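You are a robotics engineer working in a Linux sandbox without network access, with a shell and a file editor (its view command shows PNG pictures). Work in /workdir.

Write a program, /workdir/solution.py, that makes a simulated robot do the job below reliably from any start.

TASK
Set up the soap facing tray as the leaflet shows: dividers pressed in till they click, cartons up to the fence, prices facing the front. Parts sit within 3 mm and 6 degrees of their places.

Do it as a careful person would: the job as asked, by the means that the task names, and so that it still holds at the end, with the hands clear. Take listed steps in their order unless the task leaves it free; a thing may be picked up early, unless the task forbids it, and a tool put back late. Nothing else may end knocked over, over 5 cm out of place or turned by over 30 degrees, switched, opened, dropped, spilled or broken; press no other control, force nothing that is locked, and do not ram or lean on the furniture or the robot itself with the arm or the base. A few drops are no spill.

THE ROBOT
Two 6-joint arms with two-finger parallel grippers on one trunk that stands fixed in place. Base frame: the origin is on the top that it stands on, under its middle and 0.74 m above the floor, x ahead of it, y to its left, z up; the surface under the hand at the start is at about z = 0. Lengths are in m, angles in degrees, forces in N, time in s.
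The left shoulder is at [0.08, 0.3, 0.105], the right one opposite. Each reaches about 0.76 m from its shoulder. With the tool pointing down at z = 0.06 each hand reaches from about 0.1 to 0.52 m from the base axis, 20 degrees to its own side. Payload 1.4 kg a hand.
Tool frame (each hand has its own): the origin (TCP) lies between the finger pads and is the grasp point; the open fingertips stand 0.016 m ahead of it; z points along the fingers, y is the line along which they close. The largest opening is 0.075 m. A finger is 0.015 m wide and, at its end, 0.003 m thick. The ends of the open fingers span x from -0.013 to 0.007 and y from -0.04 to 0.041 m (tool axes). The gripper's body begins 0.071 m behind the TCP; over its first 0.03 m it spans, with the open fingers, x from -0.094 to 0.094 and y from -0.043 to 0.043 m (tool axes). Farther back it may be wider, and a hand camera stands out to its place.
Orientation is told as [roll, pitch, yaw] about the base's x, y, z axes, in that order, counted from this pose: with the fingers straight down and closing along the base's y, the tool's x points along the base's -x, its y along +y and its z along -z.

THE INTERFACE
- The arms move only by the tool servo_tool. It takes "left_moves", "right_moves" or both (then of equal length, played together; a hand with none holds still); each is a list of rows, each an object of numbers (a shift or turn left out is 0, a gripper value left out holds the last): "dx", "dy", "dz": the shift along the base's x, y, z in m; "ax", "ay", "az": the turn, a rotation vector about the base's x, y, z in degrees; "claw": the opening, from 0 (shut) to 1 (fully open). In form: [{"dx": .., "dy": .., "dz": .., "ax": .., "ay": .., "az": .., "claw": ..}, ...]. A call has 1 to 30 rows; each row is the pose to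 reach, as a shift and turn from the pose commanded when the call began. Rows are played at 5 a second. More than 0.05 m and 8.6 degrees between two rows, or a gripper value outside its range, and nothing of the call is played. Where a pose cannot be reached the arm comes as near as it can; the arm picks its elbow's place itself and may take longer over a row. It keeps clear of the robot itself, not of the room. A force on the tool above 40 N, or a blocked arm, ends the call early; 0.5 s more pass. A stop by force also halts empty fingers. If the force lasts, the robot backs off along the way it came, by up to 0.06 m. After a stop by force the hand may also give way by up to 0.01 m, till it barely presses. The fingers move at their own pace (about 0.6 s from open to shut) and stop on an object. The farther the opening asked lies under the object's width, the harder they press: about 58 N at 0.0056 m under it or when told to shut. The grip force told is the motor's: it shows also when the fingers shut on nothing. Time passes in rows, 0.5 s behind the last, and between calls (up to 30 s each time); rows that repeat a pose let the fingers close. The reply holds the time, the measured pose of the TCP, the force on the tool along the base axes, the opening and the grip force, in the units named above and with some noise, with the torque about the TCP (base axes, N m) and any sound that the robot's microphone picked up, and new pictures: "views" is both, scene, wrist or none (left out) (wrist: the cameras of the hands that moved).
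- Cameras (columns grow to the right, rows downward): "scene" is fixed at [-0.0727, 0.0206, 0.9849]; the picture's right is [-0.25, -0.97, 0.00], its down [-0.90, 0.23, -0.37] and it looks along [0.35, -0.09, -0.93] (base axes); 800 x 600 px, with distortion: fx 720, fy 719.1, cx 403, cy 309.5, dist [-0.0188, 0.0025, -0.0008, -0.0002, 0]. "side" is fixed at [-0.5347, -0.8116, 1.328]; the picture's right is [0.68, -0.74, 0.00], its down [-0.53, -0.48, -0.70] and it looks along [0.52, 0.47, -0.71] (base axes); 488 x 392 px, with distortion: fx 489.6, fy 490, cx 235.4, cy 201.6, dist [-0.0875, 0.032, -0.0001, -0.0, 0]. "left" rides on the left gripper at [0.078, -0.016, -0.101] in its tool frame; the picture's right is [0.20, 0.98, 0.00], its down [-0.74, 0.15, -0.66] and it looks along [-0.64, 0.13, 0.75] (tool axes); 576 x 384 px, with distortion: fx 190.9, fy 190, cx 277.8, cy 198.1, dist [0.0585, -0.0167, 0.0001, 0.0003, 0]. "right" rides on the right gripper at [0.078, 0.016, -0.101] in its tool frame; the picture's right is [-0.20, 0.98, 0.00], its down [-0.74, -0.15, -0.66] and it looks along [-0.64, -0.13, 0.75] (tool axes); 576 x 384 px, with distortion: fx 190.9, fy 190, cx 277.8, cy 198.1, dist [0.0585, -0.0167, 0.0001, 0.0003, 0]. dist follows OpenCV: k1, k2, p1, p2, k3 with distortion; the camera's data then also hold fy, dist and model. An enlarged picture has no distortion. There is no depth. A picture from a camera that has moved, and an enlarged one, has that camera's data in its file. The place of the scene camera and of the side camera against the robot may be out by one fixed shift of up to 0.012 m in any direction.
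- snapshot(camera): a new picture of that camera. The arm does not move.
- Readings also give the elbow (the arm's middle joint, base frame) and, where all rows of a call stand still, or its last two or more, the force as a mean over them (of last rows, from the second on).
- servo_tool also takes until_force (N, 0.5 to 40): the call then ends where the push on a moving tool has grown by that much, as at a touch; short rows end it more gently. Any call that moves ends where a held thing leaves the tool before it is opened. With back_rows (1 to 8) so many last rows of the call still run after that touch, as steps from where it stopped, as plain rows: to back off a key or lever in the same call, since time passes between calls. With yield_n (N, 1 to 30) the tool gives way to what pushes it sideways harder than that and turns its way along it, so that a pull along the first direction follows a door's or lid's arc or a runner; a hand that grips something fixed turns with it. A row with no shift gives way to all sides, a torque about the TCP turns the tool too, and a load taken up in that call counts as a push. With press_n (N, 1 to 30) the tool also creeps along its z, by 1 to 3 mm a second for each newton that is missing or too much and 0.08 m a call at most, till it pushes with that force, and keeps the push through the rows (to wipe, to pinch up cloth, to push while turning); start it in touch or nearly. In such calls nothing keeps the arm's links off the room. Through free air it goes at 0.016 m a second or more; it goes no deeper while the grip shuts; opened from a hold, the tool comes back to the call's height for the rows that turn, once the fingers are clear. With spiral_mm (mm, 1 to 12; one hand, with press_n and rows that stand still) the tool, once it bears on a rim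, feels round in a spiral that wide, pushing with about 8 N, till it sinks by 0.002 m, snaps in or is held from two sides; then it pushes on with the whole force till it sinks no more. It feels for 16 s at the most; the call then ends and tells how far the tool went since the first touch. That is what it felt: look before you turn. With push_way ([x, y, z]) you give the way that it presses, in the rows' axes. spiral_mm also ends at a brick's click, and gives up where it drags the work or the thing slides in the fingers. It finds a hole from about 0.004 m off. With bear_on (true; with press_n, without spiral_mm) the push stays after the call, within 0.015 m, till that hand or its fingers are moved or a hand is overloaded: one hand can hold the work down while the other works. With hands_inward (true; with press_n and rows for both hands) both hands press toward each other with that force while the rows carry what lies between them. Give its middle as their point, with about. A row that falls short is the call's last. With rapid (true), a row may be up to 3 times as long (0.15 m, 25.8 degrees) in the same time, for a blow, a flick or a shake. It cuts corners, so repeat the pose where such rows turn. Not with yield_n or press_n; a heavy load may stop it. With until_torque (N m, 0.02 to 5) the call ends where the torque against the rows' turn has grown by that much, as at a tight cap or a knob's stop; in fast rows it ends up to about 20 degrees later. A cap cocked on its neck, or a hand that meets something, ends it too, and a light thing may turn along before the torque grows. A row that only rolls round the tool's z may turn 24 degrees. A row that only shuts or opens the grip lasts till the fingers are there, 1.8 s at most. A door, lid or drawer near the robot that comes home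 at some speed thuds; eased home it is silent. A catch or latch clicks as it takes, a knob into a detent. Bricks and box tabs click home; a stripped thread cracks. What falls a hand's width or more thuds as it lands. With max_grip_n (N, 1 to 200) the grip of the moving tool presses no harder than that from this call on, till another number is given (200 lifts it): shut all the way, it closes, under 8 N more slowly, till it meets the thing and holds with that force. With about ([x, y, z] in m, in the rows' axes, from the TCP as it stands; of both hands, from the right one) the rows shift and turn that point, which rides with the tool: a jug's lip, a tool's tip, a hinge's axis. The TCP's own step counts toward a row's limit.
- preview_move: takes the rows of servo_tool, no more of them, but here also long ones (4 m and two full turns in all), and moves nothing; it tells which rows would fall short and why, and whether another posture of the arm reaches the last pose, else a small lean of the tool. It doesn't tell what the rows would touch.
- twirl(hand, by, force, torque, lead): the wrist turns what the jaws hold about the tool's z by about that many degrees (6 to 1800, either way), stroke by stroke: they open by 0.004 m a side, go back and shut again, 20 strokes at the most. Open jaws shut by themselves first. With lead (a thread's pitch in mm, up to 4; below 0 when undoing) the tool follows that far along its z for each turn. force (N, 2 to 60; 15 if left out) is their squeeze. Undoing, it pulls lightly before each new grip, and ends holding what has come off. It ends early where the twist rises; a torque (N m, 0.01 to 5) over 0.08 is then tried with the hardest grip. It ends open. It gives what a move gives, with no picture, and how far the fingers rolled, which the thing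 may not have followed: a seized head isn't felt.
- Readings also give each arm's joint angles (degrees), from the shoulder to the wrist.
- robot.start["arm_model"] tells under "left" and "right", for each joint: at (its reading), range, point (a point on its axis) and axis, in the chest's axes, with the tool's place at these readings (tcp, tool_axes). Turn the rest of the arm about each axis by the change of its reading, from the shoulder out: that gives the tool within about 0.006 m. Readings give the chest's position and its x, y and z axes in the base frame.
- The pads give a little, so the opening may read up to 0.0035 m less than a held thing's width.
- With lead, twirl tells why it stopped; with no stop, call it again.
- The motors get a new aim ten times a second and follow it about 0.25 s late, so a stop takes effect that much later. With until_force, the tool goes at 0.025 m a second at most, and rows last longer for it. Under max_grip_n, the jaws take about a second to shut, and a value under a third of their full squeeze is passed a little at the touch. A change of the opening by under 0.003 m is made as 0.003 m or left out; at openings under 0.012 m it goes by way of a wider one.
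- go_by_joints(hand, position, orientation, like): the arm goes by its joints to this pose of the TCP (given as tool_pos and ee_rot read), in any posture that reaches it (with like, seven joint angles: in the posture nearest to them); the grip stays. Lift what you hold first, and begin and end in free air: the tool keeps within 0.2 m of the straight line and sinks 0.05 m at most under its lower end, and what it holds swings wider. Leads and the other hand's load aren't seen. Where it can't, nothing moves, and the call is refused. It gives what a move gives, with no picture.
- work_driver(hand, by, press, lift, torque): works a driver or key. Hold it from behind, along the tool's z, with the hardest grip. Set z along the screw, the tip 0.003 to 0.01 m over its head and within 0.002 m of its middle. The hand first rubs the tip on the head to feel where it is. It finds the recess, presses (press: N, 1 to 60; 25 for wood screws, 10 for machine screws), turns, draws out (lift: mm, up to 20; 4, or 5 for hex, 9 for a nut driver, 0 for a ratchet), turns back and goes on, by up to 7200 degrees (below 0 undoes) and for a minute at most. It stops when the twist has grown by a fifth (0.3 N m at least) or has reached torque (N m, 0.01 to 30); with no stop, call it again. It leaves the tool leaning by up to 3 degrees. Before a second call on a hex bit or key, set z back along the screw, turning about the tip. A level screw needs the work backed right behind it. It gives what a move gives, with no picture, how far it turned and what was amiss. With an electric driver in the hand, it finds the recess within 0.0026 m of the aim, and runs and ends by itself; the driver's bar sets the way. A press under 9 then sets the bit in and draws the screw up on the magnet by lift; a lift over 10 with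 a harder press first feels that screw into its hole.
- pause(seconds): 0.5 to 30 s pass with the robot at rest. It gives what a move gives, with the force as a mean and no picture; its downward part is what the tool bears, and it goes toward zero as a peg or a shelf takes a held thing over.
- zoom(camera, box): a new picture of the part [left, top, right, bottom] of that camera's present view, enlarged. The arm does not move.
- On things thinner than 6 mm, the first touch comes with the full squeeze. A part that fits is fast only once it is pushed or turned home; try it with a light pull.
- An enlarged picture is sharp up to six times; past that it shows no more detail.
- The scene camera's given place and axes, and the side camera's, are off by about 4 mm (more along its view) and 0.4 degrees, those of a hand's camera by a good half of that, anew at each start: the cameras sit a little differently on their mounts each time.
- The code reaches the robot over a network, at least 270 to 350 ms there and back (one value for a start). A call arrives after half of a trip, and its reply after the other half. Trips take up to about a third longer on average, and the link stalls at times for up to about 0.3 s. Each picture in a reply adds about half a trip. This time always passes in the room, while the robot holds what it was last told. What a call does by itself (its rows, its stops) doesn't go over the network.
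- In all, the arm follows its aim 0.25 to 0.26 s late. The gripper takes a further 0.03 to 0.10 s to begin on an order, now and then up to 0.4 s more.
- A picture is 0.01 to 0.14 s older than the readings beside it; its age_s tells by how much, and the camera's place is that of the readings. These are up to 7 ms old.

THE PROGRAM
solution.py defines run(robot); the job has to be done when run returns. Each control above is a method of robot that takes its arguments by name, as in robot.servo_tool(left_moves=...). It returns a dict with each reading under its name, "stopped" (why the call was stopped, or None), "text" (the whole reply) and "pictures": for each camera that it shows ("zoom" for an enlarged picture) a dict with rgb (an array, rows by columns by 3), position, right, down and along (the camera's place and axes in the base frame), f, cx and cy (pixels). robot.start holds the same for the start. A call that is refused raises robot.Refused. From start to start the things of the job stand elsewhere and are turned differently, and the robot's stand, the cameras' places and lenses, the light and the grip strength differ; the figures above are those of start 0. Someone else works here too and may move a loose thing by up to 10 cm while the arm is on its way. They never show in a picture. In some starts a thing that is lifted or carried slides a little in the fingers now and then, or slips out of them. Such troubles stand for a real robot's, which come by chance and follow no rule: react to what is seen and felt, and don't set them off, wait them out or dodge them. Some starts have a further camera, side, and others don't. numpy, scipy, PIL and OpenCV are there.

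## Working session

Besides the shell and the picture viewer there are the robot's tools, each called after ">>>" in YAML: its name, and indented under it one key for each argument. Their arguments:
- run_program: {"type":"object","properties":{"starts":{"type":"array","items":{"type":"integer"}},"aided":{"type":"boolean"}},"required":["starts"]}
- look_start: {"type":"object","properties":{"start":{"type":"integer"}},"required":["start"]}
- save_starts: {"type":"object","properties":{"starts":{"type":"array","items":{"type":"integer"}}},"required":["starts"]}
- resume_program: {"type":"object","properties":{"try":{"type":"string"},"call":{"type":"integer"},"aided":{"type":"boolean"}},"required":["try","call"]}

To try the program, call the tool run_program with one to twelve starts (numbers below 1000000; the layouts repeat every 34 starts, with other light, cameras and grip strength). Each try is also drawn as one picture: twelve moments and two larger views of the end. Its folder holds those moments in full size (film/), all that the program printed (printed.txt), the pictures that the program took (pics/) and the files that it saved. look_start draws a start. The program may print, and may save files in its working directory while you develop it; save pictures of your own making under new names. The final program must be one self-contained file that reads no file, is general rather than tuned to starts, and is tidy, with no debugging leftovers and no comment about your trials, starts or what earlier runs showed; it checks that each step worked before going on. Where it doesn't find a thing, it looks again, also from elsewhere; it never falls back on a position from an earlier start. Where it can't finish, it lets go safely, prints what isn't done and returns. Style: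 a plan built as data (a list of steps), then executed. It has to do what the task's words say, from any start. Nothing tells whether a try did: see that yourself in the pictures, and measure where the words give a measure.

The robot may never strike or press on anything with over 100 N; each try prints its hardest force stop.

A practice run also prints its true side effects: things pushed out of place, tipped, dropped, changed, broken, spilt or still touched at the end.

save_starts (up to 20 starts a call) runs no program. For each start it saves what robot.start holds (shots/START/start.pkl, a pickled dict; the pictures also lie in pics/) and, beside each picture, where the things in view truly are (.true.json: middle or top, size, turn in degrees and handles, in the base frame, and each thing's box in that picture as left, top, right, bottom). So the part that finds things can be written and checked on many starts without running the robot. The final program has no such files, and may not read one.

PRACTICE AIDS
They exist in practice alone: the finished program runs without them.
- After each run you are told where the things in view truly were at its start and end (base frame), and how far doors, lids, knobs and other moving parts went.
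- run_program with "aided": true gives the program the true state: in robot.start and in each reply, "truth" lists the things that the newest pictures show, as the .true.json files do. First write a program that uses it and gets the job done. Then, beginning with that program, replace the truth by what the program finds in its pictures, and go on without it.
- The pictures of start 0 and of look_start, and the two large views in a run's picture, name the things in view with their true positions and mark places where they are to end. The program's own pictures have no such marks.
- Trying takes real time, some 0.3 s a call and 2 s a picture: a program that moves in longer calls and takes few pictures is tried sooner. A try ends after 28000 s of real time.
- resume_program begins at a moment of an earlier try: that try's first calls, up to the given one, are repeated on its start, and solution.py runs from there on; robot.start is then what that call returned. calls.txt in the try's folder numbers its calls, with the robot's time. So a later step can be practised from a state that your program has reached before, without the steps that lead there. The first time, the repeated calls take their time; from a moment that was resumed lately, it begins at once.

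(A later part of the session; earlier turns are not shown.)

```bash
cd /workdir; cat src/l_skill.py; sed -n 170,260p runs/037_start197/trace.txt | cut -c1-220
```

```text
# ---------------------------------------------------------------- handling parts

# For each kind: the grip (N); the heights over its seat (m) at which it meets its guides and at which it is surely
# between them; how closely it is aimed (m); and along which of its own axes its seat does not hold it.
Handling = namedtuple("Handling", "grip entry inside aim loose")
HANDLING = {"divider": Handling(200, 0.0141, 0.0092, 0.0005, (0, 0, 0)), "fence": Handling(200, 0.017, 0.0125, 0.0006, (0, 0, 0)),
            "ticket": Handling(40, 0.0153, 0.0108, 0.0005, (1, 0, 0)), "sled": Handling(200, 0.004, 0.0025, 0.0003, (0, 1, 0)),
            "carton": Handling(22, 0.0, 0.003, 0.0007, (1, 1, 0))}
# Where to aim on one try after another, in steps of twice the aim's tolerance.
SEARCH = [(0, 0), (0, 0), (1, 1), (-1, -1), (1, -1), (-1, 1), (2, 0), (-2, 0), (0, 2), (0, -2)]
# A carton comes down in the middle of the room that its lane has: how far behind its place, and how high over it (m).
LANE_DESCENT = [(0.01, 0.062), (0.007, 0.034), (0.006, 0.008)]
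# It is set down a little behind its place, to keep it off what stands in front of it.
LANE_SPARE = 0.5 * MM
PINCH = np.array([[x, y, z] for x, z in ((0, 14), (-12, -10), (12, -10)) for y in (-15, 15)]) * MM


def box_corners(shape):
    return np.array(list(product(*zip(shape.lo, shape.hi))))


def resting_doubt(part, by):
    """The covariance of a part's shifts and turns where it rests. A plate in a slot can also lean."""
    if part.astray:
        return np.diag(np.square(ASTRAY_DOUBT * by / (4 * MM)))
    cover = np.diag(np.square([by, by, 0.3 * MM, 0.2 * DEG, 0.2 * DEG, by / 0.045]))
    if part.kind in ("divider", "fence"):
        length = part.pose[:3, np.argmax(part.shape.hi)]
        cover[3:, 3:] += np.outer(length, length) * (1.5 * DEG) ** 2
    return cover


def levelled(pose, seat, loose=(1, 1, 0)):
    """The pose as level as a seat, and off it only along the seat's loose axes."""
    d = gap(UPRIGHT, inv(seat) @ pose)
    return seat @ moved(UPRIGHT, np.r_[d[:3] * loose, 0, 0, d[5] * loose[0] * loose[1]])


def strays(part, seat):
    """How far a part is off its seat in the ways that the seat leaves to it. A degree counts as half a millimetre."""
    d = gap(UPRIGHT, inv(seat) @ levelled(part.pose, seat, HANDLING[part.kind].loose))
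    return max(norm(d[:3]), abs(d[5]) / DEG * 0.5 * MM)


def off_guides(kind, pose, seat):
    """How far a part seems to be off its seat, on the level, in the ways that the seat holds it."""
    return norm((inv(seat) @ pose)[:2, 3] * np.subtract(1, HANDLING[kind].loose[:2]))


class Hands(Rig):
    """Takes parts, hands them over and puts them in. Grasps stay in `tried` unless they have worked."""

    def __init__(self, robot):
        super().__init__(robot)
        self.tried = []

    def close_on(self, leg):
        arm, part = leg.arm, leg.part
        arm.leg, arm.failures = leg, 0
        arm.set_fingers(0.0, max_grip_n=HANDLING[part.kind].grip)
        trace('closed', arm.opening, leg.width)  #DBG
        if not leg.width - 0.0035 < arm.opening < leg.width + 0.003:
            self.world.suspects.add(part)
            raise Trouble(f"the {arm.side} fingers did not close on the {part.name}")
        off = gap(np.eye(4), inv(part.pose @ leg.tool) @ arm.pose)
        arm.unsure = part.astray or self.other(arm).unsure and self.other(arm).load is part
        arm.load, part.astray = part, False
        arm.grip = arm.first_grip = inv(leg.tool @ moved(np.eye(4), off * (1, 0, 1, 0, 1, 0)))

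    def let_go(self, arm, pose):
        """Opens the fingers and draws them off the part, which comes to rest at this pose."""
        arm.load.pose, arm.load = pose, None
        arm.set_fingers(opened(arm.leg.width, Planner.RELEASE), max_grip_n=200)
        arm.line(moved(arm.pose, Z * (arm.leg.depth + 0.014)), free=False)

    def leave(self, arm, pose):
        """Lets go of a part that is to be taken again, and looks where it has come to rest."""
        part = arm.load
        arm.relax()
        self.let_go(arm, moved(pose, gap(pose, arm.pose @ arm.grip) * (1, 1, 0, 0, 0, 1)))
        self.must_see(arm, part, resting_doubt(part, 1.2 * MM))

    def make_out(self, arm, part):
        """Looks at a part from high above. One that has gone astray is first made out anew."""
        thought = part.pose
        if part.astray and not self.look(arm, part, resting_doubt(part, 1.3 * part.doubt), zoom=3):
            self.world.forget(part)
            self.search_below(arm)
            raise Trouble(f"the {part.name} does not lie as it seemed to")
        if part.astray:
            lies_flat = Relief([t for t in self.world.things if t is not part]).settle(part, arm.pose[:3, 3])
            part.astray, part.doubt = not lies_flat or part.lead < 0.15, 2 * MM
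        self.confirm(arm, part, thought)

    def confirm(self, arm, part, thought):
        """Looks at a part that is to be taken. One that lies otherwise than was thought needs a new plan."""
        self.must_see(arm, part, resting_doubt(part, 1.25 * part.doubt))
        trace('made out', part.astray, round(part.lead, 2), np.round(gap(thought, part.pose) * 1000, 1)) if part.lead > 0.02 else 0  #DBG
        if norm(gap(thought, part.pose)[3:]) > 12 * DEG:
            raise Trouble(f"the {part.name} lies another way than it seemed to")

    def take(self, leg):
        """Grasps a part where it rests, and lifts it unless it is only to be shifted."""
        arm, part = leg.arm, leg.part
        hover = max(leg.rise_in, leg.depth + 0.01)
        self.tried.append((arm, part.kind, part.pose @ leg.tool))
        self.park(self.other(arm))
        self.come_over(arm, moved(part.pose @ leg.tool, Z * hover), opened(leg.width, leg.gap))
        self.make_out(arm, part)
        self.come_down(arm, moved(part.pose @ leg.tool, Z * hover))
        self.confirm(arm, part, part.pose)
        tool = part.pose @ leg.tool
        arm.line(moved(tool, Z * (leg.depth + 0.004)))
        arm.trim(moved(tool, Z * (leg.depth + 0.004)), PINCH, np.tile((1, 1, 0.3), (len(PINCH), 1)), 0.0012)
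        arm.line(tool, free=False)
        arm.trim(tool, PINCH, np.ones_like(PINCH), 0.0015, most=3, free=False)
        trace('at grasp', np.round(gap(arm.pose, tool) * 1000, 1))  #DBG
        if norm(gap(arm.pose, tool)[:3]) > 0.0045:
            raise Trouble(f"something keeps the {arm.side} fingers from the {part.name}")
        if leg.depth < 0.005:
            arm.drop(0.003)
        self.close_on(leg)
        if not leg.in_place:
            arm.line(moved(arm.pose, Z * leg.rise_in), free=False)
        self.tried.pop()

    def hand_over(self, giving, taking):
        """Passes the part from one hand to the other in the air."""
        giver, taker, part = giving.arm, taking.arm, giving.part
        self.travel(giver, giver.joints(giving.to @ inv(giver.grip))[0])
        self.must_see(giver)
        self.tried.append((taker, part.kind, taking.to @ taking.tool))
        self.travel(taker, taker.joints(part.pose @ taking.tool @ shift(0, 0, -0.05))[0], opened(taking.width, 0.007))
        for back in (taking.depth + 0.008, 0):
            self.look_across(taker, giver)
            taker.line(part.pose @ taking.tool @ shift(0, 0, -back))
            taker.trim(part.pose @ taking.tool @ shift(0, 0, -back), PINCH, np.ones_like(PINCH), 0.001)
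        self.close_on(taking)
        giver.load = None
        giver.set_fingers(opened(giving.width, 0.006), max_grip_n=200)
        giver.line(giver.pose @ shift(0, 0, -0.05))
        self.must_see(taker)
        self.tried.pop()

    def look_across(self, taker, giver):
        """Lets one hand's camera find the part that the other holds."""
        self.bodies()
        part, cover = giver.load, giver.offset.expect(giver.q)
        giver.load = None
        try:
            self.must_see(taker, part, cover + np.diag(self.GRIP_DOUBT ** 2))
            giver.offset.learn(part.pose @ inv(giver.grip), cover / 2)
            giver.grip = inv(giver.pose) @ part.pose
        finally:
            giver.load = part

    def square(self, arm, tool, enough):
        """Trims the hand towards a pose, with most care for the tilt of its load.

        Tells whether that took much of a move."""
        middle, began = apply(tool, arm.grip[:3, 3]), arm.q
        keys = apply(inv(tool), middle + 0.06 * np.array([X, -X, Y, -Y]))
        arm.trim(tool, keys, np.tile((0.6, 0.6, 1), (4, 1)), enough, 4)
        return norm(arm.q - began) > 0.6 * DEG

    def aim(self, arm, pose, enough):
        """Trims the hand until a drop will bring the lower corners of its load to their places at this pose."""
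        corners = box_corners(arm.load.shape)
        corners = corners[corners @ pose[2, :3] < 0]
        keys = np.vstack([corners, corners.mean(0), corners.mean(0) + 0.04 * pose[2, :3]])
        weights = np.array([(1, 1, 0)] * 4 + [(0, 0, 3), (0.25, 0.25, 0)])
        arm.trim(pose @ inv(arm.grip), apply(arm.grip, keys), weights, enough, 8, drop=True)

    def height(self, arm, seat):
        """How high the load is over a seat."""
        return (arm.pose @ arm.grip)[2, 3] - seat[2, 3]

    def enter(self, arm, seat, holder):
        """Gets the load between its guides. Where it lands on their rim, it is lifted and aimed anew."""
        rule = HANDLING[arm.load.kind]
        for _ in SEARCH:
            aside = np.multiply(SEARCH[arm.failures % len(SEARCH)], 2 * rule.aim)
            mark = moved(seat @ shift(*aside, 0), Z * max(rule.entry - 0.001, 0))
            for enough in (0.0012, 0.002):
                self.must_see(arm, holder)
                if arm.load.kind == "fence" and holder is self.tray:
                    self.sight_along(arm)
                if not self.square(arm, arm.over(mark @ inv(arm.grip), 0.007), enough):
                    break
            self.aim(arm, mark, rule.aim)
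            arm.drop(self.height(arm, seat) - min(rule.inside, rule.entry) + 0.0035)
            trace('dropped', arm.failures, np.round(gap(seat, arm.pose @ arm.grip) * 1000, 1), arm.force)  #DBG
            if self.height(arm, seat) > rule.entry + 0.007:
                break
            if self.height(arm, seat) > rule.inside:
                arm.push(7 if rule.entry > 0.01 else 3)
                if rule.entry > 0.01 and self.height(arm, seat) < rule.inside - 0.002:
                    return
                arm.relax()
                trace('pushed', np.round(gap(seat, arm.pose @ arm.grip) * 1000, 1), arm.force)  #DBG
            if self.height(arm, seat) < rule.inside:
                return
            arm.failures += 1
            arm.drop(self.height(arm, mark) - 0.007)
        raise Trouble(f"the {arm.load.name} does not go between its guides")

    def stand_in_lane(self, arm, seat):
        """Sets a carton on its place.

        It would tip rather than slide, so one that is off is lifted and set down anew."""
        for _ in range(2):
            if self.height(arm, seat) < 0.004:
                arm.drop(self.height(arm, seat) - 0.007)
            self.enter(arm, seat, self.tray)
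            if strays(Thing(arm.load.name, arm.pose @ arm.grip), seat) < 1.4 * MM:
                return

    def lower(self, arm, seat):
        """Takes the load down between deep guides until it rests."""
        arm.line(arm.over(seat @ inv(arm.grip), 0.003), free=False)
        if any(HANDLING[arm.load.kind].loose):
            self.aim(arm, seat, 0.0008)
        arm.drop(self.height(arm, seat) + 0.0035)
        trace('down', np.round(gap(seat, arm.pose @ arm.grip) * 1000, 1), arm.force)  #DBG
        highest = 0.0035 if arm.load.kind == "fence" else 0.006
        if arm.load.kind == "fence" and self.height(arm, seat) > 0.0025:
            arm.push(8)
            arm.relax()
            trace('fence pushed', np.round(gap(seat, arm.pose @ arm.grip) * 1000, 1), arm.force)  #DBG
        if self.height(arm, seat) > highest or off_guides(arm.load.kind, arm.pose @ arm.grip, seat) > 0.004:
            arm.failures, arm.unsure = arm.failures + 1, True
            raise Trouble(f"the {arm.load.name} sticks in its guides")

    def slide(self, arm, seat):
        """Shifts the load to its place, in the ways that its seat leaves to it."""
        part, pose = arm.load, arm.pose @ arm.grip
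        goal = moved(pose, np.r_[gap(levelled(pose, seat, HANDLING[part.kind].loose), seat)[:3], gap(pose, seat)[3:] * (part.kind == "carton")])
        corners = box_corners(part.shape)
        corners = corners[corners @ seat[2, :3] < 0]
        if strays(Thing(part.name, pose), seat) > 0.9 * MM:
            arm.trim(goal @ inv(arm.grip), apply(arm.grip, corners), np.tile((1, 1, 0.45), (4, 1)), 0.0008, 5, free=False)
        trace('slid', np.round(gap(UPRIGHT, inv(seat) @ pose) * 1000, 1), np.round(gap(UPRIGHT, inv(seat) @ arm.pose @ arm.grip) * 1000, 1))  #DBG

    def press(self, arm):
        """Pushes the load down harder and harder until it clicks, each time with less of the torque that was felt."""
        rest, lever, torque = arm.aim, arm.pose[:3, :3] @ arm.grip[:3, 3], np.zeros(3)
        for force in (16, 19, 21, 23, 25, 27, 29):
            if not self.clicked:
                arm.push(force, torque - cross(lever, Z * force), rest)
                felt = (arm.torque - cross(lever, arm.force)) * (1, 1, 0)
                trace('press', force, np.round(torque, 2), arm.force, np.round(felt, 2), np.round(arm.pose[:3, 3] * 1000, 1))  #DBG
                torque = np.clip(torque + 0.7 * felt, -0.8, 0.8)

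    def click_in(self, arm, seat):
        """Presses a divider in and lets go of it. Its click may be heard late."""
        try:
            self.press(arm)
            arm.relax()
            self.let_go(arm, seat)
        finally:
            self.world.fast += [inv(self.tray.pose) @ seat] * self.clicked
        if not self.clicked:
            raise Trouble("the divider has not clicked")

    def bring_over(self, leg):
        """Carries the load to just above its guides; gives its seat."""
        arm, holder, is_carton = leg.arm, leg.holder, leg.part.kind == "carton"
        local = shift(0, LANE_SPARE * is_carton, 0) @ inv(holder.pose) @ leg.to
        way = LANE_DESCENT if is_carton else [(0, HANDLING[leg.part.kind].entry + 0.007)]

        def tool(behind, height):
            return holder.pose @ shift(0, behind, height) @ local @ inv(arm.grip)

        high = way[0][0], leg.rise_out + 0.004
        self.park(self.other(arm))
        self.come_over(arm, tool(*high))
        self.must_see(arm, holder, None if holder is self.tray else resting_doubt(holder, 1.5 * MM))
        self.come_down(arm, tool(*high))
        if len(way) > 1:
            self.square(arm, tool(*high), 0.0015)
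        for spot in [spot for spot in way[:-1] if spot[1] < high[1]] + way[-1:]:
            arm.line(tool(*spot), 0.006)
            miss = gap(tool(*spot) @ arm.grip, arm.pose @ arm.grip)
            trace('descent', spot, np.round(miss * 1000, 1), arm.force)  #DBG
            if miss[2] > 0.006 or norm(miss[:2]) > 0.008:
                raise Trouble(f"something is in the way of the {leg.part.name}")
        return holder.pose @ local

    def put_in(self, leg):
        """Brings the load down into its seat and lets go. A divider is pressed in if that is its last place."""
        arm, part, rule = leg.arm, leg.part, HANDLING[leg.part.kind]
        self.tried.append((arm, part.kind, leg.to @ leg.tool))
        seat = leg.to if leg.in_place else self.bring_over(leg)
        self.clicked = False
        if part.kind == "carton":
            self.stand_in_lane(arm, seat)
        elif not leg.in_place:
            self.enter(arm, seat, leg.holder)
            if rule.entry > 0.01:
                self.lower(arm, seat)
        if not leg.is_last:
            self.leave(arm, seat)
        elif part.kind == "divider":
            self.click_in(arm, seat)
        else:
            arm.relax()
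            if any(rule.loose):
                self.slide(arm, seat)
            self.let_go(arm, levelled(arm.pose @ arm.grip, seat, rule.loose))
        trace('RESULT', part.name, self.clicked, np.round(gap(UPRIGHT, inv(seat) @ part.pose) * 1000, 1)) if leg.is_last else 0  #DBG
        self.tried.pop()

    def put_down(self, leg):
        """Sets the load down on a free spot of the table."""
        arm, hover = leg.arm, moved(leg.to, Z * leg.rise_out)
        self.tried.append((arm, leg.part.kind, leg.to @ leg.tool))
        self.come_over(arm, hover @ inv(arm.grip))
        self.look(arm)
        self.come_down(arm, hover @ inv(arm.grip))
        self.look(arm)
        arm.line(arm.over(leg.to @ inv(arm.grip), 0.005))
        arm.drop(self.height(arm, leg.to) + 0.004)
        self.leave(arm, leg.to)
        self.tried.pop()

    def go(self, legs):
        """Moves a part along a route."""
        if not legs[0].arm.load:
            self.take(legs[0])
        if len(legs) > 1:
            self.hand_over(*legs)
        (self.put_in if legs[-1].holder else self.put_down)(legs[-1])

    def withdraw(self):
        """From wherever they are, and with what they still hold, takes both hands out of the way."""
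        for arm in sorted(self.arms, key=lambda arm: arm.load is not None):
            if not arm.in_step:
                arm.relax()
            if arm.has_lost:
                print(f"The {arm.load.name} has slipped out of the {arm.side} hand.")
                self.world.forget(arm.load)
                arm.load = None
            if arm.shut and not arm.load:
                arm.set_fingers(opened(max(arm.opening, arm.leg.width), 0.005), max_grip_n=200)
            if not arm.parked:
                self.back_off(arm)
                self.park(arm)
[176] press 16 [0. 0. 0.] [-2.6  2.1 15.2] [-0.18 -0.71  0.  ] [406.9  77.   43.8]
[180] RESULT divider True [0. 0. 0. 0. 0. 0.]
[185]    seated rack 0.73 0.2 [0.  3.1 5.4] 
[185] ===== ('sled', (70, -21, 37)) 1 325
[185] route 1.7 sled [0.449 0.186 0.027] [('left', [[-1.0, -0.0, -0.0], [0.0, 0.64, -0.77], [0.0, 0.05, 0.02]])] last  
[187] look l OK sle:0.91/229 sle:0.87/117 sle:0.94/135 hand [-1.  -0.7  1.6 -0.   0.1 -0.2] part [-0.5 -0.7  0.   0.2 -0.  -0.2]  true [-215.6   41.5   27. ] tilt 0 est-true [-0.4 -1.4  0. ]
[189]    leans? 0.04 [0.44 0.24 0.05 0.02 0.55 0.45] [  1.9   7.3   1.5   4.8 -17.9  -5.4]
[189] look l FAILED sle:0.94/291 sle:0.83/55 sle:0.04/162 hand [-0.3 -1.  -0.1 -0.1  0.  -0.1] part [ 0.2 -0.2  0.   0.  -0.  -0.3] 
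[190]    leans? 0.4 [0.62 0.53 0.47 0.62 0.61 0.51] [ 3.  -1.2 -1.3  3.1  0.5  0.3]
[190] look l OK sle:0.90/245 fen:0.97/47 sle:0.86/63 sle:0.40/129 hand [-0.1 -1.4  0.4 -0.1 -0.  -0.1] part [ 2.2  9.5 -0.   0.3 -0.3  0.5] 
[191]    trim False 1.07 [ 0.    0.    0.    0.21  0.   -1.  ] [ 13.93  14.49 106.59  19.65  97.42  14.98]
[192]    trim False 1.08 [ 0.    0.    0.   -0.23  0.    0.71] [ 13.92  15.92 111.15  13.47  97.79  14.7 ]
[192] at grasp [ 1.  -0.9  0.2 -4.1  0.  -2.5]
[193] closed 0.0 0.042
[193] TROUBLE the left fingers did not close on the sled
[199]    inspect sled 0.37 0.36 [-0.8  0.9 -2. ] 
[199] ===== ('sled', (70, -21, 37)) 2 345
[199] route 1.7 sled [0.45  0.196 0.027] [('left', [[0.0, 1.0, 0.0], [0.64, 0.0, -0.77], [-0.0, 0.05, 0.02]])] last  
[202]    leans? 0.46 [0.49 0.45 0.38 0.29 0.36 0.41] [-2.2  5.7  8.7  4.2  2.1 -1.9]
[202] look l OK tra:0.76/394 div:0.84/114 fen:0.88/100 sta:0.72/141 sle:0.46/267 hand [ 3.5  0.5  2.5 -0.1 -0.8  0.3] part [ 4.  -0.2  0.  -0.   0.   0.2] 
[204]    leans? 0.45 [0.44 0.4  0.38 0.41 0.51 0.42] [ 5.9  0.2  0.3  0.1 -1.1  1.5]
[204] look l OK tra:0.80/359 div:0.92/111 fen:0.97/52 sta:0.73/83 sle:0.45/356 hand [ 0.2 -0.1  0.2  0.  -0.1  0.1] part [ 0.4 -0.  -0.  -0.1  0.  -0.2] 
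[205]    trim False 0.84 [ 0.    0.    0.    0.   -0.33 -0.41] [  1.7   39.56  65.82  73.57  47.94 -83.64]
[206]    trim False 1.56 [ 0.31  0.    0.    0.    0.99 -0.73] [  1.84  39.99  70.49  68.38  47.95 -83.62]
[207]    trim False 1.25 [0.   0.   0.   0.   0.29 0.2 ] [  2.12  40.03  70.58  68.22  48.5  -84.25]
[207] at grasp [ -0.    0.9  -0.2 -10.1   3.4  15.4]
[208] closed 0.0 0.0049999999999999975
[208] TROUBLE the left fingers did not close on the sled
[215]    inspect sled 0.39 0.31 [0.7 0.2 4. ] 
[215] ===== ('sled', (70, -21, 37)) 3 367
[215] route 1.7 sled [0.47  0.275 0.027] [('left', [[-1.0, -0.0, -0.0], [0.0, 0.64, -0.77], [0.0, 0.05, 0.02]])] last  
[217] look l OK sle:0.89/130 sle:0.98/170 hand [-0.6 -1.7  0.6 -0.3 -0.  -0.2] part [-0.3 -0.1 -0.   0.1  0.  -0.2]  true [-305.3   59.4   27. ] tilt 0 est-true [-0.6 -1.2 -0. ]
[219] look l OK sle:0.74/83 sle:0.94/173 hand [-0.6 -1.3  0.  -0.   0.1 -0.2] part [ 0.1  0.4  0.1  0.  -0.   0.1]  true [-305.3   59.4   27. ] tilt 0 est-true [-0.9 -1.2  0. ]
[220]    trim False 2.06 [ 0.    0.    0.    0.    0.61 -0.4 ] [  2.91  17.47 102.42  24.36 107.19  28.47]
[221]    trim False 1.19 [0.   0.   0.   0.27 0.27 0.  ] [  2.94  17.4  102.44  24.08 107.62  28.12]
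[222]    trim False 1.86 [0.   0.   0.   0.49 0.   0.51] [  2.64  18.94 106.14  18.69 107.22  28.55]
[223]    trim False 1.51 [ 0.    0.    0.   -0.26  0.   -0.38] [  2.65  18.96 106.1   19.47 107.18  29.24]
[224]    trim False 2.93 [-0.75  0.    0.    0.79 -2.08 -0.35] [  2.66  18.96 106.    18.5  107.16  28.69]
[225]    trim False 1.15 [0.  0.  0.  0.  0.  1.2] [  1.92  18.92 106.05  19.46 105.34  28.31]
[225] at grasp [ 1.  -0.7 -0.1 26.6 -7.8  6.3]
[226] closed 0.041 0.042
[230]    slip? 0.78 [0.83] [-0.2 -1.8 -0.3  0.9 -0.2 -0.4]
[230] look l OK div:0.97/46 div:1.00/35 div:0.92/124 car:0.98/132 tra:0.90/541 sle:0.78/122 hand [ 0.5 -0.2 -1.7  0.1  0.1 -0.1] grip [ 0.2  0.3 -1.2 -0.9 -0.  -0. ]  true [ 71.8 -22.5 137. ] tilt 1 est-true [-0.7  1.3 -
[232] descent (0, 0.011) [ 0.1 -1.1  1.8  1.3  1.7 -1.2] [ 3.1 -5.   1.2]
[233]    slip? 0.89 [0.88] [ 0.1 -0.2  0.3 -0.3  0.2  0.2]
[233] look l OK div:0.92/63 div:0.94/113 div:0.79/112 car:0.98/213 tra:0.80/478 sle:0.89/133 hand [-1.1 -0.4 -0.9 -0.1  0.2 -0.2] grip [ 0.   0.1 -0.8 -1.1  2.3 -0.3]  true [ 71.9 -23.5  50. ] tilt 1 est-true [0.1 0.9 1.
[233]    trim False 8.36 [ 0.36 -2.75  6.38 -6.31  1.8  -0.69] [ 52.33  40.99  64.86  46.04 115.46  46.68]
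[234]    trim False 3.27 [ 0.   -0.29  0.   -0.36 -0.26  0.  ] [ 52.57  38.63  71.18  39.84 117.18  45.91]
[235]    trim False 1.15 [ 0.35  0.    0.    0.    0.66 -0.38] [ 52.41  38.46  71.15  39.19 116.64  45.85]
[236]    slip? 0.81 [0.87] [ 0.1  0.2  0.4 -0.5  0.2  0.2]
[236] look l OK div:0.93/70 div:0.96/97 div:0.79/106 car:0.99/176 tra:0.81/447 sle:0.81/126 hand [ 1.   0.8 -0.4  0.  -0.   0. ] grip [ 0.1  0.1 -0.8 -1.   2.  -0.3]  true [ 70.7 -18.6  43. ] tilt 2 est-true [-0.1  0.2  
[236]    trim False 2.46 [ 0.   -0.3   0.    0.45 -0.32  0.  ] [ 52.48  38.54  71.07  39.25 116.71  45.9 ]
[237]    trim False 3.41 [0.34 0.34 0.   0.   0.59 0.26] [ 52.4   37.81  71.26  39.61 116.55  45.86]
[238]    trim False 2.43 [ 0.    0.23  0.    0.   -0.23  0.  ] [ 52.63  37.89  71.31  39.6  117.13  46.2 ]
[239]    trim False 2.22 [ 0.    0.2   0.    0.   -0.28  0.  ] [ 52.6   37.85  71.42  39.46 117.06  46.08]
[240]    trim False 2.63 [ 0.    0.21  0.    0.    0.   -0.24] [ 52.54  37.94  71.26  39.46 116.58  46.11]
[240]    trim True 0.7 [0.   0.   0.   0.16 0.   0.  ] [ 52.54  37.94  71.26  39.46 116.58  46.11]
[241]    trim True 2.09 [ 0.    0.    0.   -0.59  0.    0.  ] [ 52.56  37.78  71.38  40.08 116.61  46.05]
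[242]    trim True 0.99 [ 0.    0.    0.    0.27 -0.1   0.  ] [ 52.49  37.87  71.31  39.31 116.6   46.14]
[243]    trim True 0.82 [ 0.   0.   0.   0.2 -0.1  0. ] [ 52.5   37.85  71.41  39.27 116.62  46.09]
[244]    trim True 1.39 [ 0.    0.    0.    0.   -0.09  0.48] [ 52.39  37.86  71.49  39.47 116.37  45.79]
[245]    trim True 1.34 [ 0.    0.    0.    0.29 -0.18  0.35] [ 52.36  37.78  71.69  38.95 116.35  45.87]
[246]    trim True 1.29 [ 0.    0.    0.    0.14  0.2  -0.18] [ 52.44  37.83  71.45  39.34 116.18  46.37]
[247]    trim True 1.39 [ 0.    0.    0.    0.16 -0.36  0.18] [ 52.36  37.86  71.51  39.26 116.54  46.04]
[248]    trim True 0.87 [ 0.    0.    0.    0.17 -0.14  0.19] [ 52.33  37.84  71.58  39.19 116.25  46.03]
[249] dropped 0 [  1.2   0.2   1.5 -15.3   4.2  -0.6] [-2.1  1.2  0.7]
[250] slid [ -0.7   0.4   2.1  -5.5 -12.9  -0.2] [ -0.7   0.4   2.1  -5.5 -12.9  -0.2]
[252] RESULT sled False [ 0.   0.4 -0.   0.   0.   0. ]
[257]    seated tray 0.82 0.2 [-0.  -0.  -0.6] 
[257]    review sled 0.47 187 [-0.1  0.3]
[257]    seated sled 0.69 0.2 [-0.2  0.2 -8.1]  true [ 69.8 -20.5  37. ] tilt 0 est-true [ 0.1 -0.3 -0. ]
[257] lean [ 0.1 -0.1 -0.  -0.  -0.2  0.1] 0.2
[257] ===== ('sled', (0, -21, 37)) 1 426
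[257] route 1.2 sled [0.455 0.196 0.027] [('left', [[-1.0, -0.0, -0.0], [0.0, 0.34, -0.94], [0.0, 0.05, 0.02]])] last  
[259]    leans? 0.45 [0.47 0.33 0.28 0.45 0.35 0.47] [ 1.  -0.  -1.3  0.5 -0.2 -0. ]
[259] look l OK fen:0.95/69 sle:0.99/36 sle:0.45/183 hand [ 0.6  0.4  1.4 -0.2 -0.2  0.2] part [-1.4 -0.5 -0.1  0.   0.   0.1] 
[261]    leans? 0.58 [0.5  0.47 0.59 0.53 0.57 0.64] [ 7.7  0.6 -0.6 -1.   1.1  0.1]
[261] look l OK fen:0.85/85 sle:0.98/48 sle:0.58/173 hand [-0.1 -0.6 -1.1  0.1  0.1 -0.1] part [-0.1  0.2 -0.1 -0.1  0.  -0. ] 
[262]    trim False 1.51 [ 0.   -0.28  0.   -0.27  0.25  0.  ] [11.8  31.01 76.71 52.94 92.12 15.39]
[263]    trim False 0.93 [ 0.    0.    0.    0.17  0.   -0.69] [11.94 30.56 77.01 52.16 92.6  15.61]
[264]    trim False 2.34 [ 0.    0.    0.   -0.54  0.   -0.47] [11.84 31.22 81.84 47.34 92.38 15.59]
[265]    trim False 0.99 [0.   0.   0.   0.   0.4  0.55] [11.92 31.25 81.68 47.08 92.41 15.34]
[265] at grasp [ 0.6  0.6 -0.9 -3.8  5.9  2.2]
[266] closed 0.0 0.042
[266] TROUBLE the left fingers did not close on the sled
[272]    seated tray 0.83 0.2 [ 0.  -0.   0.3] 
[273]    inspect sled 0.39 0.32 [ 0.8  0.4 -1.8] 
[273]    seated sled 0.77 0.2 [-0.1  0.   3. ]  true [ 69.8 -20.6  37. ] tilt 0 est-true [ 0.1 -0.4 -0. ]
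[273] ===== ('sled', (0, -21, 37)) 2 451
[273] route 2.2 sled [0.455 0.196 0.027] [('left', [[0.0, 1.0, 0.0], [0.34, 0.0, -0.94], [-0.0, 0.05, 0.02]])] last  
[276]    leans? 0.43 [0.42 0.38 0.34 0.01 0.5  0.37] [ 0.4 -0.1  0.3  0.8 -2.1  1.2]
```

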